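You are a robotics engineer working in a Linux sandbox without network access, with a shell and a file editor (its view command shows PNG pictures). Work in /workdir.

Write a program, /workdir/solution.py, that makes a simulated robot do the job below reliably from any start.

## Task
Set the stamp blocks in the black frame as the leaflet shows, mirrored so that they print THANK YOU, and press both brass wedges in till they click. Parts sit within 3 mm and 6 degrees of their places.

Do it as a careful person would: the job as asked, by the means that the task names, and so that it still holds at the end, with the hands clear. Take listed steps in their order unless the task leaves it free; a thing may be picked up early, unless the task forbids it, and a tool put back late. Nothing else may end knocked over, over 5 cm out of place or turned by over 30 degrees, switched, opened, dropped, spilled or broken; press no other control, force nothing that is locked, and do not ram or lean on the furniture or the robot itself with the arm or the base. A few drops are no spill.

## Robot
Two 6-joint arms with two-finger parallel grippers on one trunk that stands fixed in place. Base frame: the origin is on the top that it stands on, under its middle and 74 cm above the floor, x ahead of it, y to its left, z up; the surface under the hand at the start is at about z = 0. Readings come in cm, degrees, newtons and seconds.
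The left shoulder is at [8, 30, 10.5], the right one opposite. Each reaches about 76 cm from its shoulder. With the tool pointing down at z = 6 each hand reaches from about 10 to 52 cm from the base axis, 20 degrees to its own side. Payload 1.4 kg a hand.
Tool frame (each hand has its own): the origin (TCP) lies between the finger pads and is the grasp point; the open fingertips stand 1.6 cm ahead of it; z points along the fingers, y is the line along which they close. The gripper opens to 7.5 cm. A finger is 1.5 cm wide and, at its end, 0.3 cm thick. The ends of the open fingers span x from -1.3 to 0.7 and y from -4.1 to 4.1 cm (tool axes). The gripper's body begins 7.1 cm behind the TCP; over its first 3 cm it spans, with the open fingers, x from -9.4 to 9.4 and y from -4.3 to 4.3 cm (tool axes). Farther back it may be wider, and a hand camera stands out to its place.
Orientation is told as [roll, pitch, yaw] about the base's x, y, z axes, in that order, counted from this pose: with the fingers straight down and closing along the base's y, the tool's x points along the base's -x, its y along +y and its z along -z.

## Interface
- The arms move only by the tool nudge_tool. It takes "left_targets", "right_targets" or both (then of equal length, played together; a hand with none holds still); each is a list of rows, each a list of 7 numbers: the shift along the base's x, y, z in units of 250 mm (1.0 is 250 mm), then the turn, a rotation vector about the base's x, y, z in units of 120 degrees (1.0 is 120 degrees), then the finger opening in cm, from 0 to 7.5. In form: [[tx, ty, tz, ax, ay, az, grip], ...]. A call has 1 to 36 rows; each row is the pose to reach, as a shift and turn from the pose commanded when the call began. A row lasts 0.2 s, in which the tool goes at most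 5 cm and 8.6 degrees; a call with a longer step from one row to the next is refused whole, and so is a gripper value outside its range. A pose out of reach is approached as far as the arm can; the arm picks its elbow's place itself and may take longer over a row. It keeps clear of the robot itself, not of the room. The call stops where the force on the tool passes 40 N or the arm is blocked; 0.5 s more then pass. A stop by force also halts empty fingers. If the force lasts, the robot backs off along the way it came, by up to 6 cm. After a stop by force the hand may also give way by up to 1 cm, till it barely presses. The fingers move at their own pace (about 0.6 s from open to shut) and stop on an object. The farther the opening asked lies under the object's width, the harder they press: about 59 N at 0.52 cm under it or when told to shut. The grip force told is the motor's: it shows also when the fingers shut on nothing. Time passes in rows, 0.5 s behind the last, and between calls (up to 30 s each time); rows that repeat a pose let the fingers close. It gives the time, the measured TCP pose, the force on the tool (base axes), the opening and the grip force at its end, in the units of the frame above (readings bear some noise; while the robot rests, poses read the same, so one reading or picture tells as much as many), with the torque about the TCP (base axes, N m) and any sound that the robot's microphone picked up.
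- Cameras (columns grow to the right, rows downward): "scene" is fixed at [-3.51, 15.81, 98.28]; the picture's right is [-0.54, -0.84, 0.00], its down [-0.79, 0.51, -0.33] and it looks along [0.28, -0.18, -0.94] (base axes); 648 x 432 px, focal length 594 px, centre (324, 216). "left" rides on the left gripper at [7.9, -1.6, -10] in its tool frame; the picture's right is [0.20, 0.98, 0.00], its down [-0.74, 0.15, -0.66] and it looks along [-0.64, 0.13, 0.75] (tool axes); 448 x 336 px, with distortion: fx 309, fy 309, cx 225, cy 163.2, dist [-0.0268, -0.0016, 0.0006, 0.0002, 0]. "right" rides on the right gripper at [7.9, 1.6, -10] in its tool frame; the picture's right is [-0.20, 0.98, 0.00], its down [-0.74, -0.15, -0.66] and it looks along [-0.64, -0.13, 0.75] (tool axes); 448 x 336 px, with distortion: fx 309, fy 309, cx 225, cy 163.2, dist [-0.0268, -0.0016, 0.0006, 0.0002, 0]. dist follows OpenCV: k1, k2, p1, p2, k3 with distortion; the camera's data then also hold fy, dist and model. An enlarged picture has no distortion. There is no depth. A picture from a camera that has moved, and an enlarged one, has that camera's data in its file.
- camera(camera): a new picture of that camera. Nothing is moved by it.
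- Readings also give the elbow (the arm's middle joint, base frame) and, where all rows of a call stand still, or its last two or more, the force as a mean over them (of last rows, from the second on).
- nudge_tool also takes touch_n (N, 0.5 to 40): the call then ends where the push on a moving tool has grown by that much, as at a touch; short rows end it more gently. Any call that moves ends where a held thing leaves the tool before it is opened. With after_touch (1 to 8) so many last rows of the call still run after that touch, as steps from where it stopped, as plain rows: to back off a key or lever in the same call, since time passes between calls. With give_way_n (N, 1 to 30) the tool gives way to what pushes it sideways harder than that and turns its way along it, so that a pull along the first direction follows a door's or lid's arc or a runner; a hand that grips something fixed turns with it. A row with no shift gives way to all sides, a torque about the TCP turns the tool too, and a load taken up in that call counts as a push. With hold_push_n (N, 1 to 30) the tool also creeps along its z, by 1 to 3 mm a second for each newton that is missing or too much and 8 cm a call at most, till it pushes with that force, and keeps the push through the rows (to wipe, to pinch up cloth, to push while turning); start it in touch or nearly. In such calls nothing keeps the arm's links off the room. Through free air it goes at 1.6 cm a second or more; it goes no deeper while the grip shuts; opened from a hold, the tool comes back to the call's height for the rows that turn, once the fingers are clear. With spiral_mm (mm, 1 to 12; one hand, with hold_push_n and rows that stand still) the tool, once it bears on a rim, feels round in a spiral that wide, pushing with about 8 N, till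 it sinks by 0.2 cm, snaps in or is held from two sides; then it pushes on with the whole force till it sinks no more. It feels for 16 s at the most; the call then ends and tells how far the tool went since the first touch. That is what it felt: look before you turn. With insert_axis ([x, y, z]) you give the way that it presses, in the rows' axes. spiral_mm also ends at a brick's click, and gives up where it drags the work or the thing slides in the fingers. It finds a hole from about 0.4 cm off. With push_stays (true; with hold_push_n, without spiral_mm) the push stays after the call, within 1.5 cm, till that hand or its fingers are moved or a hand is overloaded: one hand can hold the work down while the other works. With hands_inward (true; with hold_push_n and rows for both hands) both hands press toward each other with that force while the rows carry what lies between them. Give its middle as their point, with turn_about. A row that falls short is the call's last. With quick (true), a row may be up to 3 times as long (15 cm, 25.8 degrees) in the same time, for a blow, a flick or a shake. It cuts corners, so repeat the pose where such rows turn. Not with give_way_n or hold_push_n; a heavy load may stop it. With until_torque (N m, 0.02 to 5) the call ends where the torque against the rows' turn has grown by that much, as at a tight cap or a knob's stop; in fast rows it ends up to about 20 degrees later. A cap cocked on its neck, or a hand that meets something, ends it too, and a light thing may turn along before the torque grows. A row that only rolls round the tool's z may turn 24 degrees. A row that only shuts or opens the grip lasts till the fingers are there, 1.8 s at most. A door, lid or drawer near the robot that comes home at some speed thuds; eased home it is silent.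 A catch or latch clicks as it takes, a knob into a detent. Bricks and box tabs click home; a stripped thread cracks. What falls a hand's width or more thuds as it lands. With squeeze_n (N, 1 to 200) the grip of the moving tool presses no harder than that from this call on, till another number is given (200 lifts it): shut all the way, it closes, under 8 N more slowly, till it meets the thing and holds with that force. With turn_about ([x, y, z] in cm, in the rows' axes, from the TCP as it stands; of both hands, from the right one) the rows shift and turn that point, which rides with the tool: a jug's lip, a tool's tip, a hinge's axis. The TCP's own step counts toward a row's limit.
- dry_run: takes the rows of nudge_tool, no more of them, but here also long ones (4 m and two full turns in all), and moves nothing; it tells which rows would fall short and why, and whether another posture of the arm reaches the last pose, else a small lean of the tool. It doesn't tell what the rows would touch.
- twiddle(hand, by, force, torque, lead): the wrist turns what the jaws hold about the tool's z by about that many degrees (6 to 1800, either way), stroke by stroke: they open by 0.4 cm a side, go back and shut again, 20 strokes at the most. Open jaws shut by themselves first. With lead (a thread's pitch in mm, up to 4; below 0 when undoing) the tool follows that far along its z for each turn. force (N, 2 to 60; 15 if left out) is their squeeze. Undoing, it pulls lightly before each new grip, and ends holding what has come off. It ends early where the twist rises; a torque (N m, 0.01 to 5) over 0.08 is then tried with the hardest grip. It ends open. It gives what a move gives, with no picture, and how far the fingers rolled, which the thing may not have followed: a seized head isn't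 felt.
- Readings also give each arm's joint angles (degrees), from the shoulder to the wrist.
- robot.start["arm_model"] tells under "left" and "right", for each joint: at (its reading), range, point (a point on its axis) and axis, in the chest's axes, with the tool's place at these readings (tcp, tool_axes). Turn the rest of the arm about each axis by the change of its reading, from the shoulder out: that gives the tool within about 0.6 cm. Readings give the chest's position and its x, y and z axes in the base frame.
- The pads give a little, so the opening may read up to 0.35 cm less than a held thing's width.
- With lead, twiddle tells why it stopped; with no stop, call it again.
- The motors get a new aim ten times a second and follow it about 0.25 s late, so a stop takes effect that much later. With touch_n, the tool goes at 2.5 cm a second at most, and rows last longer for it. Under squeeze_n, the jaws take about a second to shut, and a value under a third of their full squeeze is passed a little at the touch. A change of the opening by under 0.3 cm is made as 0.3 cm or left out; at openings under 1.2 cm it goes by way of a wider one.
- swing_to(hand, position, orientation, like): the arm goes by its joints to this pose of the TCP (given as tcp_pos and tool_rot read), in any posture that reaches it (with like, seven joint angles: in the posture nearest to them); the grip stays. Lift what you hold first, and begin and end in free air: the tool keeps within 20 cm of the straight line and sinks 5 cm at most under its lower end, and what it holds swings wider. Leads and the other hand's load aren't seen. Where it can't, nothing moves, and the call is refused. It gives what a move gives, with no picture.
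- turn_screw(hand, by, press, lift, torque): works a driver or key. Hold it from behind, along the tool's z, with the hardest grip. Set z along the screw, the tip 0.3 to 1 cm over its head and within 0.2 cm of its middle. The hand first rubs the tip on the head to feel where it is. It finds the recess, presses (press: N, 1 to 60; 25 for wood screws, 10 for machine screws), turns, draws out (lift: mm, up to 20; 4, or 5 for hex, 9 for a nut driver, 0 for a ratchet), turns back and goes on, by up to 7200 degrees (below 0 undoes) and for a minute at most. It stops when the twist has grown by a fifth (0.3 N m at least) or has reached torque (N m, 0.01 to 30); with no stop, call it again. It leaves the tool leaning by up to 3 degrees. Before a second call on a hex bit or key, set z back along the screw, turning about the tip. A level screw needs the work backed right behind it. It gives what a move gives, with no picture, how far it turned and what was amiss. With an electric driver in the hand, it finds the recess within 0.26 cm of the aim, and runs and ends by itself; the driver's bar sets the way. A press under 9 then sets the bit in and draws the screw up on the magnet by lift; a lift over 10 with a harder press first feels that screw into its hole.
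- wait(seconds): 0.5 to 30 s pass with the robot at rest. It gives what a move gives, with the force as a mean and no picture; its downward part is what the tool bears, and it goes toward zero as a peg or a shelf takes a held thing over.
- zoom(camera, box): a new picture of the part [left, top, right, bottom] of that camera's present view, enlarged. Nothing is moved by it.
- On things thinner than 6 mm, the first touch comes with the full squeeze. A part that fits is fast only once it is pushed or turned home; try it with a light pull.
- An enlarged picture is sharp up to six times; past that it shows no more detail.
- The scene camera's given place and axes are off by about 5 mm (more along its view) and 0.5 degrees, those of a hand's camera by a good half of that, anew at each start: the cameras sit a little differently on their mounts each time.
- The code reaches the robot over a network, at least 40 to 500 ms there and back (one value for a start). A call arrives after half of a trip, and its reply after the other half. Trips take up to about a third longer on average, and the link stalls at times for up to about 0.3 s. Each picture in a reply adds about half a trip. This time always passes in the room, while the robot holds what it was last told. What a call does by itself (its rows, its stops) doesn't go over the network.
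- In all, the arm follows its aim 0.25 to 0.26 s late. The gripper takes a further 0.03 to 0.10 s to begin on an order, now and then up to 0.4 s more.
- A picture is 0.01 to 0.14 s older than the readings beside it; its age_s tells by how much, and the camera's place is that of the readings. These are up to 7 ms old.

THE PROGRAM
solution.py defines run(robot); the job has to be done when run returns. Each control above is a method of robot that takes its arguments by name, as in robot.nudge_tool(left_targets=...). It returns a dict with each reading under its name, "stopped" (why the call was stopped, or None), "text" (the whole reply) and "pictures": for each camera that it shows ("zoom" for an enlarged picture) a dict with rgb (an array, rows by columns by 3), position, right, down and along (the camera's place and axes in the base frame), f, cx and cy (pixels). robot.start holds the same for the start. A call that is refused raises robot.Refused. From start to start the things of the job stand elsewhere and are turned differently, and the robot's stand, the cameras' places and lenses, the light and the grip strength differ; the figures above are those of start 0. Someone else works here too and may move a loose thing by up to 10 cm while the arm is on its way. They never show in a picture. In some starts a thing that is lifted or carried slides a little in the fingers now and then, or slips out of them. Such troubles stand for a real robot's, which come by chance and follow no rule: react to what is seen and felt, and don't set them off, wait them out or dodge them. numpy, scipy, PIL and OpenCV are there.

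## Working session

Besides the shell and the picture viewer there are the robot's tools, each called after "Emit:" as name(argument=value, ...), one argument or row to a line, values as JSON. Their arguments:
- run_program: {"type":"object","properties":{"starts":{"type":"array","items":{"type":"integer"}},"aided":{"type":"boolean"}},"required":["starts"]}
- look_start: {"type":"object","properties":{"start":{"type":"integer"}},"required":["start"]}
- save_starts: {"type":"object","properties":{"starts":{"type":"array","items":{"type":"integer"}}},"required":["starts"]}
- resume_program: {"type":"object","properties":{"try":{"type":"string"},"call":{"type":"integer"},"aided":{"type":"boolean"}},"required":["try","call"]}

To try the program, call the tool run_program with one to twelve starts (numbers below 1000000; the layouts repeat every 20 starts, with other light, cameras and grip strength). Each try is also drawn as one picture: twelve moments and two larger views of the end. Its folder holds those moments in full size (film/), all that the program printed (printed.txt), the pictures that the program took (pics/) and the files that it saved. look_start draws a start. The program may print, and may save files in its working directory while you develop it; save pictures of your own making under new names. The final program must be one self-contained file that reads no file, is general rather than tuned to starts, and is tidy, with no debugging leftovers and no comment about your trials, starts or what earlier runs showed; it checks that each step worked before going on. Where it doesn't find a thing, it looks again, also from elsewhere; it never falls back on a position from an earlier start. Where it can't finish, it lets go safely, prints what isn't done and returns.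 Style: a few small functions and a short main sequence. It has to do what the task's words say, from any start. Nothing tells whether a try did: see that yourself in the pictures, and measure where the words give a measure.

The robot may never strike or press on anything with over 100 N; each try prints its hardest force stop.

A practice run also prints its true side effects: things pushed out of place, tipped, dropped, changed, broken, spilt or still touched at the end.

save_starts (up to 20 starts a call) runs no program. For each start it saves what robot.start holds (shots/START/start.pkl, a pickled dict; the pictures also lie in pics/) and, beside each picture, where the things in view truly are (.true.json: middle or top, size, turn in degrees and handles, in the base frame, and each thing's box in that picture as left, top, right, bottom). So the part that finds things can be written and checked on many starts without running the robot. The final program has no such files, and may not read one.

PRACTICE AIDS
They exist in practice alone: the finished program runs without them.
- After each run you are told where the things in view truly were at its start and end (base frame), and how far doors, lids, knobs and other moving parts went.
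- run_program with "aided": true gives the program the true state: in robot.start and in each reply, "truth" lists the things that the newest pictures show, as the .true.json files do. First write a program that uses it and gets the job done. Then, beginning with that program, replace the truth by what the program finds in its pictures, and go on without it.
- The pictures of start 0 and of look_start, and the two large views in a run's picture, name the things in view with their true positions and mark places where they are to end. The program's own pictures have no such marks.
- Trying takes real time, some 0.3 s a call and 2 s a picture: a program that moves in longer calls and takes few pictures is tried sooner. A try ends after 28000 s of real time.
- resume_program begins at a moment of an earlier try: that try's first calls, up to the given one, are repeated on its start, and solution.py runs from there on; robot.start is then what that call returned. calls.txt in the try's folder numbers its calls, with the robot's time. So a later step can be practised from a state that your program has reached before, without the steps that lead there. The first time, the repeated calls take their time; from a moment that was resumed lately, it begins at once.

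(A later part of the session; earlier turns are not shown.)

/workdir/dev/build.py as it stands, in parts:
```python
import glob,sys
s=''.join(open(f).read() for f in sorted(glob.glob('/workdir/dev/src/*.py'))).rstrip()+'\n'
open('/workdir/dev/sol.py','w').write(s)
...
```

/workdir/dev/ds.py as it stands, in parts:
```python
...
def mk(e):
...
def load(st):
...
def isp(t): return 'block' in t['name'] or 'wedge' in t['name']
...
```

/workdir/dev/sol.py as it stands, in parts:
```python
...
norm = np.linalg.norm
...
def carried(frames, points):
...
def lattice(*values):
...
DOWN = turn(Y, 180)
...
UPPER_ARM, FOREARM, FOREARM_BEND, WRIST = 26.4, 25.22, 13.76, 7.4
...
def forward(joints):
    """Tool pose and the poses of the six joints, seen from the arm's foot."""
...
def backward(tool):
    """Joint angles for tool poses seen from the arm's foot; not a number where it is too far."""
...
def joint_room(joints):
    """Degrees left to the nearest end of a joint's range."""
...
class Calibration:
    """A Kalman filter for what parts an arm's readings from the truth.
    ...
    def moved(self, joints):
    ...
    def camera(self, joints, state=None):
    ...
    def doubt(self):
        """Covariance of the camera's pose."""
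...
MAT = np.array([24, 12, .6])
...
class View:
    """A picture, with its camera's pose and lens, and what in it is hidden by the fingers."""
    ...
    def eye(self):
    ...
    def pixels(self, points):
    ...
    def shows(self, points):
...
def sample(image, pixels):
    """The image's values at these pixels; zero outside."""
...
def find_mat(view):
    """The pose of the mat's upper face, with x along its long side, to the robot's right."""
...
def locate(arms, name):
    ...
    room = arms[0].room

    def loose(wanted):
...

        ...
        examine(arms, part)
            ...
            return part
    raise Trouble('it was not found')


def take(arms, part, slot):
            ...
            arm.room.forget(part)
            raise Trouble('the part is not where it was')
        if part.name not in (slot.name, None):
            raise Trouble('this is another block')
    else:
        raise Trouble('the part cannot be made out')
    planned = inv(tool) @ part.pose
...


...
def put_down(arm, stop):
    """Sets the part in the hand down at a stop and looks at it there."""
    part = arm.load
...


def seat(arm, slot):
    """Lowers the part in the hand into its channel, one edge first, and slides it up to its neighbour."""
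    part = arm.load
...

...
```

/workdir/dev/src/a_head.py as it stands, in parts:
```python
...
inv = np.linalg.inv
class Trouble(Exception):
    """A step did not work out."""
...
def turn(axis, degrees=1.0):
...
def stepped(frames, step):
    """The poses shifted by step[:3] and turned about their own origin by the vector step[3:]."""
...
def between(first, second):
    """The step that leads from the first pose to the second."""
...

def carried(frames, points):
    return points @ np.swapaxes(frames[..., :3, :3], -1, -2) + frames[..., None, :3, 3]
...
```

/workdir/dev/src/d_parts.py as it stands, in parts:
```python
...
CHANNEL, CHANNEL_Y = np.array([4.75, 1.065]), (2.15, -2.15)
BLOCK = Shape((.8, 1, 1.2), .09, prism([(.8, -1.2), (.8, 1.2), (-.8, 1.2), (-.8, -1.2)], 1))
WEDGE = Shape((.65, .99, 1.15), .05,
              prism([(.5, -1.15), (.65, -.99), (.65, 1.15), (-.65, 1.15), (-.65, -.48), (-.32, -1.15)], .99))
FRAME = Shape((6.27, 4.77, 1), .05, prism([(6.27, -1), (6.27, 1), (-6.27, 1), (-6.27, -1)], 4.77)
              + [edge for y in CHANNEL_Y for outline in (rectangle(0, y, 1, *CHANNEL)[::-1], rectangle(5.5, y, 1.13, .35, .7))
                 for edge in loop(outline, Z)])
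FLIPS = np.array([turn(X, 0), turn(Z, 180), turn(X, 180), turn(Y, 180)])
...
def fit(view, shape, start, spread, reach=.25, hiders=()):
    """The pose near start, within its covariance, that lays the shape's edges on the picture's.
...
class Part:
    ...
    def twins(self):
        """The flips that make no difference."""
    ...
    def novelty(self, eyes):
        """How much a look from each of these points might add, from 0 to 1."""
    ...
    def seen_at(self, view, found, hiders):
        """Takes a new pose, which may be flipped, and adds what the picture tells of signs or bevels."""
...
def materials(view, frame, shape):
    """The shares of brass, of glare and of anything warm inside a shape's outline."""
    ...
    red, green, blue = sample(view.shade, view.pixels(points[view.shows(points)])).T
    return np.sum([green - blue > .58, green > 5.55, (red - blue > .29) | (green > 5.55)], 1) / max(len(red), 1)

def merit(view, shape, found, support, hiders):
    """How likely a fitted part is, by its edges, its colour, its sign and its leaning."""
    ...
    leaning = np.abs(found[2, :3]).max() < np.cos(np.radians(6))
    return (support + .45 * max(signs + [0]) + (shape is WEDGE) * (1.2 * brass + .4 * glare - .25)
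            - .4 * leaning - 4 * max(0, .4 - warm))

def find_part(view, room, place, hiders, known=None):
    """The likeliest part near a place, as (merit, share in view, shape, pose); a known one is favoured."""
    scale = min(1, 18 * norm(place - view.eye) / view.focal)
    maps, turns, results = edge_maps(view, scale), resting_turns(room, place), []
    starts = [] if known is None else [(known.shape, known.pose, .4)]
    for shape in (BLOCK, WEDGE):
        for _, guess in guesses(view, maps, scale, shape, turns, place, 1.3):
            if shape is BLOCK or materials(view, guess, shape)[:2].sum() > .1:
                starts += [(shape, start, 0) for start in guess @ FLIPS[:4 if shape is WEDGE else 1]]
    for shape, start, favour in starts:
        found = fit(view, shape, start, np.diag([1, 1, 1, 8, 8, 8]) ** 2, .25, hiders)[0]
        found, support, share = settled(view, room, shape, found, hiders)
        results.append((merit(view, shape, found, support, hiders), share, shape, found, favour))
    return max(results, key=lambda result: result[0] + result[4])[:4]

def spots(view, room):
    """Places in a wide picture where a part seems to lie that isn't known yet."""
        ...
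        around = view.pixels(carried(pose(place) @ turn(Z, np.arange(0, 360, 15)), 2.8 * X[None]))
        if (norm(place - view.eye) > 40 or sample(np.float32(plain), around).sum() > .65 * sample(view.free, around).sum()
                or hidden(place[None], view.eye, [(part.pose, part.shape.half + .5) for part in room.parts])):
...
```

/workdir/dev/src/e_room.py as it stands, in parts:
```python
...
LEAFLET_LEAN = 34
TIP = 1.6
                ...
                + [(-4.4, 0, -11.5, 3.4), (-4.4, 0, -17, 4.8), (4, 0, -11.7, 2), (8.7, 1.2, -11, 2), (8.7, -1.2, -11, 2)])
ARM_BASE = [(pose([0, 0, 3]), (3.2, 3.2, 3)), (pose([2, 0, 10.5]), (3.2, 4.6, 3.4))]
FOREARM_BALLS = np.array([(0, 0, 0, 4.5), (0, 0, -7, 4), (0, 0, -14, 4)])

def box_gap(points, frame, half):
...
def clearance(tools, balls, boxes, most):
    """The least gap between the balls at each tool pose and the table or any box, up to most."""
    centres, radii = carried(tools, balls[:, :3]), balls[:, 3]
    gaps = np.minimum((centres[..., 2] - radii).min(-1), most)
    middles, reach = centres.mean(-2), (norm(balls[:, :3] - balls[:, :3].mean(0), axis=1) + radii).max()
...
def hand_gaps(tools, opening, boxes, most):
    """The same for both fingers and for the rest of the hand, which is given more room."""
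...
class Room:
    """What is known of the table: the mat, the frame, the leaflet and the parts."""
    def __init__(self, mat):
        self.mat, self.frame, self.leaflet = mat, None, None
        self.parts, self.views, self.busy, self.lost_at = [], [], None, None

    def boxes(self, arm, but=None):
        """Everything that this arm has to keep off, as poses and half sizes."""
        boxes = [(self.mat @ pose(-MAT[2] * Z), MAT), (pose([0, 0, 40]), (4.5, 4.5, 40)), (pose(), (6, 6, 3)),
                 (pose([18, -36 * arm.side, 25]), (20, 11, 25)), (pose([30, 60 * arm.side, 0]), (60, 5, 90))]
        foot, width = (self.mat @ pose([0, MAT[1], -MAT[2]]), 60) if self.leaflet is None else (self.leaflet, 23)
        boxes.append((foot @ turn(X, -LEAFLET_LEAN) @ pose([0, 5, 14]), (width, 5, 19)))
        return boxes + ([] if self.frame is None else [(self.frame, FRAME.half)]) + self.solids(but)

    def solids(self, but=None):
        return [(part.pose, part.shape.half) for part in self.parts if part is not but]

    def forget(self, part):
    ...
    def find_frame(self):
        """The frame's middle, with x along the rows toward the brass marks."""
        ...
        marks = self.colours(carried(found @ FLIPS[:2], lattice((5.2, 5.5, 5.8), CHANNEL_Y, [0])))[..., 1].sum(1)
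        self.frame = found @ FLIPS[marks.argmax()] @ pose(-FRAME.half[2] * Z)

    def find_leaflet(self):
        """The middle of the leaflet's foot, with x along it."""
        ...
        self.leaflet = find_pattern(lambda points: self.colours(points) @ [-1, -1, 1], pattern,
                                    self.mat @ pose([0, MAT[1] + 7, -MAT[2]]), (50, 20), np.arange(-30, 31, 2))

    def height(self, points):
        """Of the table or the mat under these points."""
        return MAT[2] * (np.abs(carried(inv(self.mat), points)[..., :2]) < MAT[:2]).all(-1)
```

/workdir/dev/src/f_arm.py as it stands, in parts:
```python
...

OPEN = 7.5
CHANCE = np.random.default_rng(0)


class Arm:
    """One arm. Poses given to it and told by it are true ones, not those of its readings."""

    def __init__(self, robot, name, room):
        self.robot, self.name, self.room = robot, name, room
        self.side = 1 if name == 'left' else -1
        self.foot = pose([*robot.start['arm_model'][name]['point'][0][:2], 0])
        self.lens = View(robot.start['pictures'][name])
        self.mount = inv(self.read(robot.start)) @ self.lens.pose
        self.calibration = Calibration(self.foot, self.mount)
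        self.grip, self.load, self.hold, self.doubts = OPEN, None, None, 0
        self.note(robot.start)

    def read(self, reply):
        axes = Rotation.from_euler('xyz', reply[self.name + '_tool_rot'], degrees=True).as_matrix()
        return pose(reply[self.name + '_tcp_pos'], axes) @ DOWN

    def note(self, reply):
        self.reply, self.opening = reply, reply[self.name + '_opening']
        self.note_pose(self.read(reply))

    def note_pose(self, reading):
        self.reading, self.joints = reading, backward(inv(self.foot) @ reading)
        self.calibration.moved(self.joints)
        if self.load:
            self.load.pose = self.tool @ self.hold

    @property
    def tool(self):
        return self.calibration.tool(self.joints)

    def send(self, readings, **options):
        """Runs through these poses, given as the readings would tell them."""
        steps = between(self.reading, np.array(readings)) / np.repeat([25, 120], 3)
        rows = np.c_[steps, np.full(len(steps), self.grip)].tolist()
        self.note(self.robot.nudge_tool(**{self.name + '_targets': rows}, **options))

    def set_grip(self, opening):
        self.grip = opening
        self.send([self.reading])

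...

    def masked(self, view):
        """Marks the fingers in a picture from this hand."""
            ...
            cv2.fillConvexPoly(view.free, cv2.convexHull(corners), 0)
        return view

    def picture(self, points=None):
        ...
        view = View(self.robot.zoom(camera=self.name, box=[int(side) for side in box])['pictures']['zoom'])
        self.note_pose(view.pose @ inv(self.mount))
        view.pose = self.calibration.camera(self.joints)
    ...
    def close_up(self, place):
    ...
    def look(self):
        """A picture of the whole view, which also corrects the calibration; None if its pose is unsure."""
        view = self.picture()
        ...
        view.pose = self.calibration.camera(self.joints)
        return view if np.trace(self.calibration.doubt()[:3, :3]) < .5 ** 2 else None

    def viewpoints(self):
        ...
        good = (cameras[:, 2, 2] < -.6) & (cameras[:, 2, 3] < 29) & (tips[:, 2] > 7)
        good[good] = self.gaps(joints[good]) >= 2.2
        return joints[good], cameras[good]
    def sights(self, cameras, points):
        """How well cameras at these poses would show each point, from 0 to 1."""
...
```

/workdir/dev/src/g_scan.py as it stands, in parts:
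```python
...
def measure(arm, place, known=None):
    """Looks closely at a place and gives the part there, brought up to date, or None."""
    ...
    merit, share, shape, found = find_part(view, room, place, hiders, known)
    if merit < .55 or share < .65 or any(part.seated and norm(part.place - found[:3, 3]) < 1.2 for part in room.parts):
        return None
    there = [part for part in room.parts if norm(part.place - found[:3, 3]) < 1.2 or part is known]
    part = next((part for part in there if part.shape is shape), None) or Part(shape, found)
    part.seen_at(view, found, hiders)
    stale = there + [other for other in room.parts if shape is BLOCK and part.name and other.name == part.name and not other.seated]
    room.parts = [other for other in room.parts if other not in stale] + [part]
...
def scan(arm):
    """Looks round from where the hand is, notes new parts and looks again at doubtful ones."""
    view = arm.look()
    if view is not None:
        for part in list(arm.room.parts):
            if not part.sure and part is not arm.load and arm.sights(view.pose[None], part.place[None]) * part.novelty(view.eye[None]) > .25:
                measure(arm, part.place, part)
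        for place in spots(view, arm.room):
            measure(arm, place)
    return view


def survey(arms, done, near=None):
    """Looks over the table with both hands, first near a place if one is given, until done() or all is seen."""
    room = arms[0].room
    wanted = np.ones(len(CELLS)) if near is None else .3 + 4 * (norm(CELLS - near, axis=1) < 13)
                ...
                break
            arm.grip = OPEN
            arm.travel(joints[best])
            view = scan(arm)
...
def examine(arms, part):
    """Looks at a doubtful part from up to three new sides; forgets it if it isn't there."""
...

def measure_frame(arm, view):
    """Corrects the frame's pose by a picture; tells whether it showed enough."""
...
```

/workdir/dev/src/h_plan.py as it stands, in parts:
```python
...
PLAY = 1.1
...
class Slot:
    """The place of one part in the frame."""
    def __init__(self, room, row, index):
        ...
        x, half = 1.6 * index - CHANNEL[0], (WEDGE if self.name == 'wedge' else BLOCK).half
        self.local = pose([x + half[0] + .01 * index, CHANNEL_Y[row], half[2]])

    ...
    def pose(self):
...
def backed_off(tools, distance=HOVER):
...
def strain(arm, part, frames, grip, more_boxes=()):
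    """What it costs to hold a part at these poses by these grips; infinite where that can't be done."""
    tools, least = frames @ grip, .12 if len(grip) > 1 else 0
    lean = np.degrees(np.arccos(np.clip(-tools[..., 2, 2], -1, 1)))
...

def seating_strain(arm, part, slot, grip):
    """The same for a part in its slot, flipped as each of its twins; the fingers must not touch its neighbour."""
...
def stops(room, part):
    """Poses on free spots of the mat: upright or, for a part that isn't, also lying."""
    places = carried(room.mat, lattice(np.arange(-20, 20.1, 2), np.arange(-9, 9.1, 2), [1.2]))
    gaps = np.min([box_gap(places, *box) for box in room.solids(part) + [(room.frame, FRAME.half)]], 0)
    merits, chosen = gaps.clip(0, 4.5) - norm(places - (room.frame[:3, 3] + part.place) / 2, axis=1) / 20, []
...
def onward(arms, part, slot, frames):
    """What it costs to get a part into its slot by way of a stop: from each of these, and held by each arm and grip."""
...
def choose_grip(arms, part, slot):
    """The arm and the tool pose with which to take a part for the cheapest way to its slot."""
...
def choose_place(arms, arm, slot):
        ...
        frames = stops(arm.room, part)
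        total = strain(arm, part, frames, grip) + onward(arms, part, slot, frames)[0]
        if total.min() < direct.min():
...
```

```bash
cd /workdir; cat dev/t_rec.py; cat > dev/t_col.py <<'E'
from ds import *
def recs(f):
    with open(f,'rb') as h:
        while True:
            try: yield pickle.load(h)
            except EOFError: return
def mkv(r):
    rgb=cv2.imdecode(r['png'],1); return mk(dict(rgb=rgb,f=r['f'],c=r['c'],pose=r['pose'],free=np.unpackbits(r['free']).reshape(rgb.shape[:2])))
if __name__=='__main__':
  out={0:[],1:[]}
  def add(v,P,w):
    pts=P+lattice(*[np.linspace(-.45,.45,5)]*3); pts=pts[v.shows(pts)]
    if len(pts)<100: return
    r,g,b=sample(v.shade,v.pixels(pts)).T
    out[w].append([np.mean(g-b>.58)*1.2+.4*np.mean(g>5.55)]+[np.mean(2*g-r-b>t) for t in (.15,.2,.25,.3)]+[np.mean(g-b-.5*(r-g)>t) for t in (.3,.35,.4)]+[np.median(r),np.median(g),np.median(b)])
  for st in range(20):
    D=load(st)
    for e in D['log']:
        for z in e['zooms']:
            t=D['truth'][z['i']]; add(mk(z),carried(D['W'],np.array([t['centre']],float))[0],int('wedge' in t['name']))
  for f in glob.glob('/workdir/runs/012_*/views.pkl'):
    for r in recs(f):
        if r['kind']=='find':
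            T=[t for t in r['truth'] if isp(t)]
            if not T: continue
            P=carried(r['W'],np.array([t['centre'] for t in T],float)); i=norm(P-r['place'],axis=1).argmin()
            if norm(P[i]-r['place'])<1.5: add(mkv(r),P[i],int('wedge' in T[i]['name']))
  for w in (0,1): print(w,len(out[w])); print(np.percentile(out[w],[0,1,3,10,50,90,97,99,100],axis=0))
E
cd dev; OMP_NUM_THREADS=1 python3 t_col.py
```

```text
from ds import *
from t_fit import draw
from multiprocessing import Pool
cv2.setNumThreads(1)
def one(st):
    D=load(st); room=Room(D['mat']); out=[]; rng=np.random.default_rng(st)
    for e in D['log']:
        for z in e['zooms']:
            t=D['truth'][z['i']]; v=mk(z); v.free=v.free.copy()
            w=mk(e); rows=w.pixels(v.ground(lattice(np.arange(448.),np.arange(333.)),0))[:,1].reshape(448,333).T; v.free[rows>275]=0
            c=carried(D['W'],np.array([t['centre']]))[0]
            p=np.r_[c[:2]+rng.uniform(-.6,.6,2),0]; p[2]=room.height(p[None])[0]+1
            t0=time.time(); shape,F,sup,sh=find_part(v,room,p,1.3,[]); P=Part(shape,F); P.seen_at(v,F,[]); dt=time.time()-t0
            tilt=np.degrees(np.arccos(P.pose[2,2].clip(-1,1))); yaw=np.degrees(np.arctan2(P.pose[1,0],P.pose[0,0]))
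            out.append(dict(st=st,i=z['i'],t=t,name=P.name,pose=P.pose,sup=sup,sh=sh,m=P.margins(),err=norm(P.pose[:3,3]+(.1*P.pose[:3,2] if shape is BLOCK else 0)-c),tilt=tilt,dyaw=(yaw-t['yaw']+180)%360-180,dt=dt,im=draw(v,shape,P.pose),ev=P.evidence))
    return out
if __name__=='__main__':
    R=sum(Pool(2).map(one,range(20)),[]); pickle.dump(R,open('rec.pkl','wb'))
0 565
[[0.   0.   0.   0.   0.   0.   0.   0.   3.48 3.21 3.03]
 [0.   0.   0.   0.   0.   0.   0.   0.   3.73 3.52 3.43]
 [0.   0.   0.   0.   0.   0.   0.   0.   4.04 3.84 3.63]
 [0.   0.   0.   0.   0.   0.   0.   0.   4.23 4.03 3.77]
 [0.   0.09 0.   0.   0.   0.01 0.   0.   4.7  4.47 4.17]
 [0.01 0.5  0.06 0.01 0.   0.17 0.02 0.01 5.26 5.06 4.74]
 [0.02 0.78 0.19 0.02 0.   0.44 0.18 0.02 5.4  5.21 4.91]
 [0.05 0.93 0.46 0.03 0.01 0.62 0.35 0.09 5.49 5.32 5.02]
 [0.51 0.98 0.58 0.14 0.02 0.94 0.66 0.38 5.55 5.42 5.19]]
1 165
[[0.   0.   0.   0.   0.   0.   0.   0.   3.91 3.83 3.24]
 [0.   0.17 0.   0.   0.   0.   0.   0.   4.38 4.12 3.32]
 [0.   0.92 0.56 0.05 0.   0.   0.   0.   4.54 4.3  3.46]
 [0.05 1.   1.   0.99 0.97 0.98 0.96 0.88 4.84 4.53 3.77]
 [1.17 1.   1.   1.   1.   1.   1.   1.   5.28 5.05 4.28]
 [1.2  1.   1.   1.   1.   1.   1.   1.   5.56 5.48 5.02]
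 [1.2  1.   1.   1.   1.   1.   1.   1.   5.58 5.54 5.27]
 [1.2  1.   1.   1.   1.   1.   1.   1.   5.58 5.58 5.38]
 [1.2  1.   1.   1.   1.   1.   1.   1.   5.58 5.58 5.46]]
```

```bash
cd /workdir; cp -r dev/src dev/src_v1; python3 - <<'E'
import re
def sub(f,a,b,n=1):
    s=open('dev/src/'+f).read(); assert s.count(a)>=1,(f,a); open('dev/src/'+f,'w').write(s.replace(a,b) if n==0 else s.replace(a,b,n))
# ---- parts
sub('d_parts.py',"return np.sum([green - blue > .58, green > 5.55,","return np.sum([2 * green - red - blue > .3, green > 5.55,")
sub('d_parts.py',"""    return (support + .45 * max(signs + [0]) + (shape is WEDGE) * (1.2 * brass + .4 * glare - .25)
            - .4 * leaning - 4 * max(0, .4 - warm))""","""    colour = 1.2 * min(1, brass + .5 * glare) - .25 if shape is WEDGE else -brass
    return support + .45 * max(signs + [0]) + colour - .4 * leaning - 4 * max(0, .4 - warm)""")
sub('d_parts.py','''    """The likeliest part near a place, as (merit, share in view, shape, pose); a known one is favoured."""''','''    """The likeliest part near a place, as (merit, share in view, shape, pose); a known one's pose is favoured."""''')
sub('d_parts.py',"[(known.shape, known.pose, .4)]","[(known.shape, known.pose)]")
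sub('d_parts.py',"""            if shape is BLOCK or materials(view, guess, shape)[:2].sum() > .1:
                starts += [(shape, start, 0) for start in guess @ FLIPS[:4 if shape is WEDGE else 1]]
    for shape, start, favour in starts:""","""            brass, glare, _ = materials(view, guess, shape)
            if brass < .6 if shape is BLOCK else brass + glare > .1:
                starts += [(shape, start) for start in guess @ FLIPS[:4 if shape is WEDGE else 1]]
    for shape, start in starts:""")
sub('d_parts.py',"""        results.append((merit(view, shape, found, support, hiders), share, shape, found, favour))
    return max(results, key=lambda result: result[0] + result[4])[:4]""","""        favour = .4 * (known is not None and start is known.pose and apart(start, found) < .6)
        results.append((merit(view, shape, found, support, hiders) + favour, share, shape, found))
    return max(results, key=lambda result: result[0], default=(0, 0, BLOCK, pose(place)))""")
sub('a_head.py',"def carried(frames, points):",'''def apart(first, second):
    """How far two poses are apart; ten degrees count as a centimetre."""
    return norm(between(first, second) / np.repeat([1, 10], 3), axis=-1)


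def carried(frames, points):''')
sub('d_parts.py',"""        if (norm(place - view.eye) > 40 or sample""","""        if (norm(place - view.eye) > 40 or not room.on_table(place) or sample""")
# ---- room
sub('e_room.py',"ARM_BASE = [(pose([0, 0, 3]), (3.2, 3.2, 3)), (pose([2, 0, 10.5]), (3.2, 4.6, 3.4))]\n","UPPER_ARM_BOX, FOOT_LINE = (pose([.4, 0, 13]), (2.7, 3.1, 17.4)), (pose(), (0, 7, 0))\n")
sub('e_room.py',"at each tool pose and the table or any box","at each tool pose and any box")
sub('e_room.py',"gaps = np.minimum((centres[..., 2] - radii).min(-1), most)","gaps = np.full(tools.shape[:-2], float(most))")
sub('e_room.py',"""self.parts, self.views, self.busy, self.lost_at = [], [], None, None""","""self.parts, self.views = [], []
        self.busy, self.lost_at = None, None""")
sub('e_room.py',"""        boxes = [(self.mat @ pose(-MAT[2] * Z), MAT), (pose([0, 0, 40]), (4.5, 4.5, 40)), (pose(), (6, 6, 3)),
                 (pose([18, -36 * arm.side, 25]), (20, 11, 25)), (pose([30, 60 * arm.side, 0]), (60, 5, 90))]
        foot, width = (self.mat @ pose([0, MAT[1], -MAT[2]]), 60) if self.leaflet is None else (self.leaflet, 23)
        boxes.append((foot @ turn(X, -LEAFLET_LEAN) @ pose([0, 5, 14]), (width, 5, 19)))
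        return boxes + ([] if self.frame is None else [(self.frame, FRAME.half)]) + self.solids(but)

    def solids(self, but=None):
        return [(part.pose, part.shape.half) for part in self.parts if part is not but]
""","""        table = [(pose(-9 * Z), (99, 99, 9)), (self.mat @ pose(-MAT[2] * Z), MAT), (pose([30, 60 * arm.side, 0]), (60, 5, 90))]
        trunk = [(pose(), (3.8, 5, 90)), (pose(), (6, 6, 3))]
        other_arm = [(pose([18, -36 * arm.side, 0]), (20, 11, 50)), (pose([6, -30 * arm.side, 0]), (6, 8.5, 20))]
        foot, width = (self.mat @ pose([0, MAT[1], -MAT[2]]), 60) if self.leaflet is None else (self.leaflet, 23)
        leaflet = [(foot @ turn(X, -LEAFLET_LEAN) @ pose([0, 5, 14]), (width, 5, 19))]
        return table + trunk + other_arm + leaflet + self.solids(but)

    def solids(self, but=None):
        \"\"\"The parts and the frame as boxes.\"\"\"
        frame = [] if self.frame is None or but is FRAME else [(self.frame, FRAME.half)]
        return frame + [(part.pose, part.shape.half) for part in self.parts if part is not but]
""")
sub('e_room.py',"        self.frame = found @ FLIPS[marks.argmax()] @ pose(-FRAME.half[2] * Z)\n",'''        self.move_frame(found @ FLIPS[marks.argmax()] @ pose(-FRAME.half[2] * Z))

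    def move_frame(self, frame):
        for part in self.parts:
            part.pose = frame @ inv(self.frame) @ part.pose if part.seated else part.pose
        self.frame = frame
''')
sub('e_room.py',"""(50, 20), np.arange(-30, 31, 2))
""",'''(50, 20), np.arange(-30, 31, 2))
        self.parts = [part for part in self.parts if self.on_table(part.place)]

    def on_table(self, place):
        """Whether a part may lie there, rather than be one of those drawn on the leaflet."""
        along, behind, _ = (99, 0, 0) if self.leaflet is None else carried(inv(self.leaflet), place[None])[0]
        return place[0] < 56 and (abs(along) > 24 or behind < -.5)
''')
sub('e_room.py','''        """Of the table or the mat under these points."""
        return MAT[2] * (np.abs(carried(inv(self.mat), points)[..., :2]) < MAT[:2]).all(-1)
''','''        """Of the table, the mat, the frame or a channel's floor under these points."""
        def over(frame, half):
            return (np.abs(carried(inv(frame), points)[..., :2]) < half[:2]).all(-1)

        if self.frame is None:
            return MAT[2] * over(self.mat, MAT)
        channels = sum(over(self.frame @ pose(y * Y), CHANNEL) for y in CHANNEL_Y)
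        return MAT[2] * over(self.mat, MAT) + FRAME.half[2] * (2 * over(self.frame, FRAME.half) - channels)
''')
# ---- arm
s=open('dev/src/f_arm.py').read()
a=s.index("class Arm:"); b=s.index("    def masked(self, view):")
s=s[:a].replace("OPEN = 7.5\n","OPEN = 7.5\nFRICTION = np.array([.18, .28, .26, .35, .35, .26])\n")+'''class Arm:
    """One arm. Tool poses given to it and told by it are true ones; joint angles are as its motors read them."""

    def __init__(self, robot, name, room):
        self.robot, self.name, self.room = robot, name, room
        self.side = 1 if name == 'left' else -1
        self.foot = pose([*robot.start['arm_model'][name]['point'][0][:2], 0])
        self.command, self.lens = self.reading(robot.start), View(robot.start['pictures'][name])
        self.mount = inv(self.command) @ self.lens.pose
        self.calibration, self.doubts = Calibration(self.foot, self.mount), 0
        self.grip, self.opening, self.load, self.hold = OPEN, OPEN, None, None
        self.goal, self.retreat, self.failures = None, None, []
        self.note(self.command)

    def reading(self, reply):
        axes = Rotation.from_euler('xyz', reply[self.name + '_tool_rot'], degrees=True).as_matrix()
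        return pose(reply[self.name + '_tcp_pos'], axes) @ DOWN

    def note(self, reading):
        self.joints = backward(inv(self.foot) @ reading)
        self.calibration.moved(self.joints)
        if self.load:
            self.load.pose = self.tool @ self.hold

    @property
    def tool(self):
        return self.calibration.tool(self.joints)

    def nudge(self, commands, **options):
        """Runs through these commanded poses and gives the reply's text."""
        steps = between(self.command, np.array(commands)) / np.repeat([25, 120], 3)
        try:
            reply = self.robot.nudge_tool(**{self.name + '_targets': np.c_[steps, [self.grip] * len(steps)].tolist()}, **options)
        except self.robot.Refused:
            raise Trouble('a move was refused') from None
        halted = reply['stopped'] or 'out of reach' in reply['text']
        self.command = self.reading(reply) if halted or options else commands[-1]
        self.opening = reply[self.name + '_opening']
        self.note(self.reading(reply))
        if self.load and self.opening < .7:
            self.room.forget(self.load)
            self.load = None
            raise Trouble('the part has slipped out of the fingers')
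        if halted and not options:
            raise Trouble('the hand was stopped')
        return reply['text']

    def set_grip(self, opening):
        self.grip = opening
        self.nudge([self.command])

    def led(self, rows):
        """The commands for these joint angles: each joint is led by as much as friction holds it back."""
        lead = backward(inv(self.foot) @ self.command) - self.joints
        heading, aims = np.clip(np.nan_to_num(lead) / FRICTION, -1, 1), []
        extra = np.clip(np.nan_to_num(lead) - heading * FRICTION, -FRICTION, FRICTION)
        for before, joints in zip([self.joints, *rows], rows):
            heading = np.clip(heading + (joints - before) / .08, -1, 1)
            aims.append(joints + heading * FRICTION + extra * (extra * heading > 0) * np.exp(-np.abs(joints - self.joints)))
        return self.foot @ forward(np.array(aims))[0]

    def follow(self, paths, pace):
        """Runs along paths of closely spaced joint angles, easing in and out; pace is the share of the top speed."""
        rows = []
        for path in paths:
            tools = forward(path)[0]
            steps = between(tools[:-1], tools[1:])
            way = np.r_[0, np.maximum(norm(steps[:, :3], axis=1) / 4, norm(steps[:, 3:], axis=1) / 6.5).cumsum()] / pace
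            marks = way[-1] * np.sin(np.linspace(0, np.pi / 2, int(way[-1] * np.pi / 2) + 2)[1:-1]) ** 2
            rows += list(path[np.r_[np.searchsorted(way, marks), -1, -1]])
        commands = self.led(rows)
        for piece in np.array_split(commands, len(commands) // 36 + 1):
            self.nudge(piece)

    def joints_for(self, tools):
        joints = self.calibration.joints_for(tools)
        if joint_room(joints).min() < -1:
            raise Trouble('a pose is out of reach')
        return joints

    def glide(self, tools, pace):
        """Goes in straight lines through these poses."""
        shares = np.linspace(0, 1, 60)[:, None]
        self.follow([self.joints_for(stepped(start, shares * between(start, end)))
                     for start, end in zip([self.tool, *tools], tools)], pace)

    def reach(self, tool, within):
        """Goes straight to a pose close by and corrects till it is within so many centimetres."""
        for _ in range(4):
            if apart(self.tool, tool) > within:
                self.glide([tool], .3)
        if apart(self.tool, tool) > within + .35:
            raise Trouble('something holds the hand up')

    def gaps(self, joints, opening, boxes, most):
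        """How far hand and forearm keep off the boxes at these joint angles, and the hand off its own arm."""
        tools, links = forward(joints + self.calibration.state[2])
        foot = stepped(self.foot, self.calibration.state[0])
        wrists = links[..., 3, :, :] @ turn(Y, 180 - FOREARM_BEND - joints[..., 3])
        return (np.minimum(hand_gaps(foot @ tools, opening, boxes, most), clearance(foot @ wrists, FOREARM_BALLS, boxes, most)),
                np.minimum(hand_gaps(inv(links[..., 1, :, :]) @ tools, opening, [UPPER_ARM_BOX], 3),
                           hand_gaps(tools, opening, [FOOT_LINE], 9) - 6))

    def free_air(self, joints):
        """How far the arm and its load keep off everything, and above low things, at these joint angles."""
        boxes = self.room.boxes(self, self.load) + [(pose(), (99, 99, 2))]
        gaps, own = self.gaps(joints, self.opening if self.load else OPEN, boxes, 3)
        if self.load:
            gaps = np.minimum(gaps, clearance(self.calibration.tool(joints) @ self.hold, np.array([[0, 0, 0, 1.7]]), boxes, 3))
        return np.minimum(gaps, own + 1)

    def find_way(self, joints):
        """An arc through free air to these joint angles."""
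        def paths(bends, count):
            shares = np.linspace(0, 1, count)[:, None, None]
            return self.joints + shares * (joints - self.joints) + np.sin(np.pi * shares) ** .6 * bends

        span = min(1, np.abs(joints - self.joints).max() / 25)
        need = self.free_air(np.array([self.joints, joints])) - .3
        need = np.minimum(need + span * np.c_[0:8:25j, 8:0:25j], 2.2).min(1)[:, None]
        bends = np.outer([0, 4, 8, 13], [0, -span, 0, 0, 0, 0])
        for spread in (3, 6, 12, 24, 0):
            tried = paths(bends, 25)
            spare = np.minimum(self.free_air(tried) - need, joint_room(tried) + 1).min(0).clip(None, 0)
            best = bends[spare.argmax()]
            if spare.max() == 0:
                break
            bends = best + spread * CHANCE.normal(size=(100, 6)) * np.linspace(0, 1, 100)[:, None]
        if spare.max() < -1.2:
            raise Trouble('there is no free way')
        return paths(best, 1000)[:, 0]

    def withdraw(self):
        """Comes back up from where the hand went down."""
        retreat, self.retreat = self.retreat, None
        if retreat is not None:
            self.reach(retreat, 1)

    def travel(self, joints):
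        """Goes to these joint angles once the other arm is parked, with open fingers unless they hold something."""
        if self.room.busy not in (None, self):
            self.room.busy.park()
        self.room.busy = self
        self.withdraw()
        self.grip = 0 if self.load else OPEN
        self.follow([self.find_way(joints)], 1)
        miss = between(*self.foot @ forward(np.array([joints, self.joints]))[0])
        self.command = stepped(self.command, miss * np.clip(norm(miss[:3]) / .6, .2, 1))

    def hover(self, goal, over):
        """Goes to a pose over a goal; the goal is remembered in case it fails."""
        self.goal = goal
        self.travel(self.joints_for(over))

    def park(self):
        self.travel(self.joints_for(pose([25, 39 * self.side, 10.5]) @ DOWN))
        self.room.busy = None

'''+s[b:]
s=s.replace("self.note_pose(view.pose @ inv(self.mount))","self.note(view.pose @ inv(self.mount))")
s=s.replace('''which also corrects the calibration; None if its pose is unsure."""''','''which also corrects the calibration."""''')
s=s.replace("""        return view if np.trace(self.calibration.doubt()[:3, :3]) < .5 ** 2 else None
""","""        return view
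""")
s=s.replace("self.gaps(joints[good]) >= 2.2","self.free_air(joints[good]) >= 2.2")
open('dev/src/f_arm.py','w').write(s)
# ---- scan
sub('g_scan.py',"""    if merit < .55 or share < .65 or any(part.seated and norm(part.place - found[:3, 3]) < 1.2 for part in room.parts):
        return None
    there = [part for part in room.parts if norm(part.place - found[:3, 3]) < 1.2 or part is known]
""","""    there = [part for part in room.parts if norm(part.place - found[:3, 3]) < 1.2 or part is known]
    if merit < .55 or share < (.3 if known else .65) or any(part.seated for part in there) or not room.on_table(found[:3, 3]):
        return None
""")
sub('g_scan.py','''looks again at doubtful ones."""
    view = arm.look()
    if view is not None:
        for part in list(arm.room.parts):
            if not part.sure and part is not arm.load and arm.sights(view.pose[None], part.place[None]) * part.novelty(view.eye[None]) > .25:
                measure(arm, part.place, part)
        for place in spots(view, arm.room):
            measure(arm, place)
    return view
''','''looks again at doubtful ones.

    Gives the picture, or None if the camera's pose is too unsure for that.
    """
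    view = arm.look()
    if np.trace(arm.calibration.doubt()[:3, :3]) > .5 ** 2:
        return None
    for part in [part for part in arm.room.parts if not (part.sure or part.seated or part is arm.load)]:
        if part in arm.room.parts and arm.sights(view.pose[None], part.place[None]) * part.novelty(view.eye[None]) > .25:
            measure(arm, part.place, part)
    for place in spots(view, arm.room):
        measure(arm, place)
    return view
''')
sub('g_scan.py',"            arm.grip = OPEN\n","")
sub('g_scan.py',"    arm.grip = OPEN\n","")
s=open('dev/src/g_scan.py').read()
s=s[:s.index("def measure_frame")]+'''def measure_frame(arms, arm):
    """Corrects the frame's pose by a picture from this hand; seeks it anew if it isn't there."""
    room, view = arm.room, arm.look()
    found, support, share = fit(view, FRAME, room.frame, np.diag([.5, .5, .02, .1, .1, 3]) ** 2, .4, room.solids(but=FRAME))
    if share < .2:
        raise Trouble('the frame cannot be seen from here')
    if support < -5 * share:
        room.views = []
        survey(arms, lambda: False, room.frame[:3, 3])
        room.find_frame()
        raise Trouble('the frame is not where it was')
    room.move_frame(stepped(room.frame, between(room.frame, found) * [1, 1, 0, 0, 0, 1]))


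'''
open('dev/src/g_scan.py','w').write(s)
# ---- plan
sub('h_plan.py',"x + half[0] + .01 * index","x + half[0] + .012 * index")
s=open('dev/src/h_plan.py').read()
a=s.index("    tools, least = frames @ grip"); b=s.index("def seating_strain")
s=s[:a]+'''    tools, least = frames @ grip, .12 if len(grip) > 1 else -.1
    lean = np.degrees(np.arccos(np.clip(-tools[..., 2, 2], -1, 1)))
    cost, ok = (lean / 45) ** 2, lean < 56
    for failure in arm.failures:
        cost += 2 * (norm(tools[..., :3, 3] - failure[:3, 3], axis=-1) < 1.5) * ((tools * failure)[..., :3, :3].sum((-1, -2)) > 2.9)
    if ok.any():
        joints = arm.calibration.joints_for(np.array([tools[ok], backed_off(tools[ok])]), rough=True)
        room_left = joint_room(joints).min(0)
        cost[ok] += 4 * (1 - room_left.clip(0, 18) / 18) ** 2
        ok[ok] = room_left > 3
    if ok.any():
        opening = np.broadcast_to(width(part.shape, grip) + PLAY, ok.shape)[ok]
        gaps, own = arm.gaps(joints[0, room_left > 3], opening, arm.room.boxes(arm, part) + list(more_boxes), .5)
        cost[ok] += .08 / gaps.clip(.05) + 2 * (1 - own / 3) ** 2
        ok[ok] = (gaps > least) & (own > -.5)
    return np.where(ok, cost, np.inf)


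'''+s[b:]
s=s.replace("for box in room.solids(part) + [(room.frame, FRAME.half)]], 0)","for box in room.solids(part)], 0)")
s=s.replace("total = strain(arm, part, frames, grip) + onward(arms, part, slot, frames)[0]","total = strain(arm, part, frames, grip) + onward(arms, part, slot, frames)[0].clip(0, 99)")
open('dev/src/h_plan.py','w').write(s)
E
cat > dev/src/i_work.py <<'E'
# ---------------------------------------------------------------- handling

def locate(arms, name):
    """The loose part of this name that was seen last, or else one that has to be stood up before it can be read."""
    room = arms[0].room

    def loose(wanted):
        return [part for part in room.parts[::-1] if part.name == wanted and not part.seated]

    for part in loose(None) if not loose(name) else []:
        examine(arms, part)
    if not loose(name):
        survey(arms, lambda: loose(name), room.lost_at)
    for part in loose(name) + loose(None):
        examine(arms, part)
        if part in loose(name) + loose(None):
            return part
    raise Trouble('it was not found')


def plan_grip(arms, part, slot):
    """Hovers over a part till a close look bears out the plan; gives the arm and the tool pose for the grip."""
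    looked = None
    for _ in range(5):
        arm, tool = choose_grip(arms, part, slot)
        if looked is arm and apart(arm.tool, backed_off(tool)) < 1.4:
            return arm, tool
        arm.hover(tool, backed_off(tool))
        scan(arm)
        looked = arm
        if measure(arm, part.place, part) is not part:
            arm.room.forget(part)
            raise Trouble('the part is not where it was')
        if part.name not in (slot.name, None):
            raise Trouble('this is another block')
    raise Trouble('the part cannot be made out')


def take(arms, part, slot):
    """Grips a part, checks that by the finger opening and lifts it. Gives the arm."""
    arm, tool = plan_grip(arms, part, slot)
    planned = inv(tool) @ part.pose
    size = width(part.shape, inv(planned))
    arm.goal, arm.retreat = tool, backed_off(tool)
    arm.set_grip(size + PLAY)
    arm.reach(backed_off(tool, 2), .25)
    arm.reach(tool, .12)
    arm.hold = stepped(planned, between(planned, inv(arm.tool) @ part.pose) * [1, 0, 1, 0, 1, 0])
    arm.set_grip(0)
    if not -.45 < arm.opening - size < .2:
        arm.set_grip(size + PLAY)
        raise Trouble('the fingers did not close on the part')
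    arm.load = part
    arm.withdraw()
    return arm


def see_load(arm):
    """Measures how the part sits between the fingers, where it may have slid."""
    part, view, tool = arm.load, arm.close_up(arm.load.place), arm.tool
    axes = np.kron(np.eye(2), tool[:3, :3])
    spread = axes @ np.diag([.2, .08, .2, 1, 5, 1]) ** 2 @ axes.T
    slides = lattice([0], [0], [0, -.35, -.7], [0, -12, 12])
    fits = [fit(view, part.shape, stepped(part.pose, np.r_[slide[:3], slide[3] * tool[:3, 1]]), spread) for slide in slides]
    found, support, _ = fits[np.argmax([support - .15 * slide.any() for slide, (_, support, _) in zip(slides, fits)])]
    arm.hold = inv(tool) @ found
    return [entry[1] for entry in fits]


def release(arm):
    part, arm.load, arm.retreat = arm.load, None, backed_off(arm.tool)
    arm.set_grip(width(part.shape, inv(arm.hold)) + PLAY)
    arm.withdraw()


def put_down(arm, stop):
    """Sets the part in the hand down at a stop and looks at it there."""
    part = arm.load
    arm.hover(stop @ inv(arm.hold), backed_off(stop @ inv(arm.hold)))
    scan(arm)
    see_load(arm)
    tool = stop @ inv(arm.hold)
    if np.isinf(strain(arm, part, stop, inv(arm.hold)[None])) or min(box_gap(stop[:3, 3], *box) for box in arm.room.solids(part)) < 1.8:
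        raise Trouble('the part cannot be set down there')
    arm.retreat = backed_off(tool)
    arm.reach(pose(.7 * Z) @ tool, .3)
    arm.reach(pose(-.03 * Z) @ tool, .1)
    release(arm)
    part.seen_from = part.seen_from[:0]
    measure(arm, part.place, part)


def insert(arms, arm, slot):
    """Lowers the part in the hand into its channel, one edge first, and slides it up to its neighbour."""
    part = arm.load
    twin = part.twins[seating_strain(arm, part, slot, inv(arm.hold)[None]).argmin()]
    gap = .45 if part.shape is BLOCK else 0

    def tool(along, across, up, roll=0):
        return slot.pose @ pose([along, across, up]) @ turn(X, roll) @ twin @ inv(arm.hold)

    arm.hover(tool(0, 0, 0), tool(gap, 0, 3.8))
    measure_frame(arms, arm)
    see_load(arm)
    if np.isinf(seating_strain(arm, part, slot, inv(arm.hold)[None]).min()):
        raise Trouble('the part has slid in the fingers')
    arm.retreat = tool(gap, 0, 3.8)
    arm.reach(tool(gap, .2, 3, 7), .25)
    arm.reach(tool(gap, .2, 1.45, 7), .12)
    arm.glide([tool(gap, .2, .6, 7), tool(gap, -.45, .45, 7), tool(gap, -.1, -.15), tool(gap, 0, 0)], .12)
    if part.place[2] - slot.pose[2, 3] > .5:
        raise Trouble('the part did not go into the channel')
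    if part.shape is BLOCK:
        arm.glide([tool(-.4, 0, .05), tool(0, 0, .05)], .12)
    release(arm)
    part.pose = slot.pose @ twin


def check_seat(arm, part, slot):
    """Looks whether a part that was just let go sits in its slot, the right way round."""
    view, hiders = arm.close_up(part.place), arm.room.solids(but=part)
    found, support, share = fit(view, part.shape, part.pose, np.diag([.15, .15, .1, 4, 4, 4]) ** 2, .25, hiders)
    miss = apart(part.pose, found)
    part.seen_at(view, found, hiders)
    part.seated = True
    part.pose = slot.pose @ part.twins[apart(slot.pose @ part.twins, part.pose).argmin()]
    return found, support, share, miss


def press(arms, slot):
    """Pushes a wedge down with the shut fingertips, harder each time, till it clicks."""
    wedge = min(arms[0].room.parts, key=lambda part: norm(part.place - slot.pose[:3, 3]))
    tips = pose([.15, 0, WEDGE.half[2]]) @ turn(Z, np.arange(0, 360, 90)) @ DOWN @ pose([-.07, 0, -TIP])
    costs = np.array([strain(arm, wedge, pose(Z) @ slot.pose, tips) + .3 * (arm is not arm.room.busy) for arm in arms])
    side, best = np.unravel_index(costs.argmin(), costs.shape)
    arm = arms[side]
    arm.hover(pose(Z) @ slot.pose @ tips[best], pose(3 * Z) @ slot.pose @ tips[best])
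    measure_frame(arms, arm)
    arm.retreat = pose(3 * Z) @ slot.pose @ tips[best]
    arm.set_grip(0)
    for force in (8, 14, 20, 25, 30):
        arm.reach(pose(.5 * Z) @ slot.pose @ tips[best], .1)
        if 'click' in arm.nudge([arm.command] * 20, hold_push_n=force):
            return arm.withdraw()
    print('no click')
    arm.withdraw()


def advance(arms, slot):
    """Takes the part for a slot one step on: into the slot or to a stop. Tells whether it is in."""
    arm = next((arm for arm in arms if arm.load), None) or take(arms, locate(arms, slot.name), slot)
    part, stop = arm.load, choose_place(arms, arm, slot)
    if stop is not None:
        put_down(arm, stop)
        return False
    insert(arms, arm, slot)
    check_seat(arm, part, slot)
    return True


def keep_trying(arms, step, slot):
    """Repeats a step till it is done; a goal at which it fails is shunned from then on."""
    for _ in range(12):
        for arm in arms:
            arm.goal = None
        try:
            if step(arms, slot) is not False:
                return
        except Trouble as trouble:
            print(f'{slot.name}: {trouble}')
            for arm in arms:
                arm.failures += [] if arm.goal is None else [arm.goal]
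    raise Trouble(f'the {slot.name} could not be set')


E
cat > dev/src/j_main.py <<'E'
def get_bearings(arms):
    room = arms[0].room
    for arm in arms:
        arm.park()
    room.views.append(View(arms[0].robot.camera(camera='scene')['pictures']['scene']))
    survey(arms, lambda: False)
    room.find_frame()
    room.find_leaflet()


def clear_away(arms):
    """Sets down whatever is still held and takes the hands away."""
    for arm in sorted(arms, key=lambda arm: arm is not arm.room.busy):
        for _ in range(3):
            try:
                if arm.load:
                    frames = stops(arm.room, arm.load)
                    put_down(arm, frames[strain(arm, arm.load, frames, inv(arm.hold)[None]).argmin()])
                if arm is arm.room.busy:
                    arm.park()
            except Trouble:
                arm.failures += [] if arm.goal is None else [arm.goal]


def run(robot):
    room = Room(find_mat(View(robot.start['pictures']['scene'])))
    arms = [Arm(robot, name, room) for name in ('left', 'right')]
    slots = [Slot(room, row, index) for row, index in np.ndindex(2, 6)]
    try:
        get_bearings(arms)
        while slots:
            keep_trying(arms, advance, slots[0])
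            if slots[0].name == 'wedge':
                keep_trying(arms, press, slots[0])
            slots.pop(0)
    except Trouble as trouble:
        print(f'Not done: {", ".join(slot.name for slot in slots)} ({trouble})')
    clear_away(arms)
E
python3 dev/build.py; cat > dev/t_dry4.py <<'E'
from ds import *
ok,bad=pickle.load(open('dry.pkl','rb'))
class R: start=pickle.load(open('/workdir/shots/0/start.pkl','rb'))
room=Room(pose([28,0,.6])@turn(Z,-90)); a=Arm(R,'left',room); a.calibration.state*=0
B=room.boxes(a)[3:7]
gb,ob=a.gaps(bad,7.5,B,3); go,oo=a.gaps(ok,7.5,B,3)
m=gb>.1; print((~m).sum(),np.percentile(ob[m],[5,25,50,75,90,95,100]), [(t,(oo<t).sum()) for t in (-1,-.5,0,1,2)],(go<0).sum())
print(np.c_[bad,gb,ob][m&(ob>1.5)])
E
cd dev; python3 t_dry4.py
```

```text
49 [-1.68 -0.71 -0.15  0.08  0.51  0.82  2.13] [(-1, np.int64(71)), (-0.5, np.int64(130)), (0, np.int64(231)), (1, np.int64(552)), (2, np.int64(1054))] 232
[[ 20.7  -43.34 140.89  72.17 -22.23 106.76   3.     2.13]]
```

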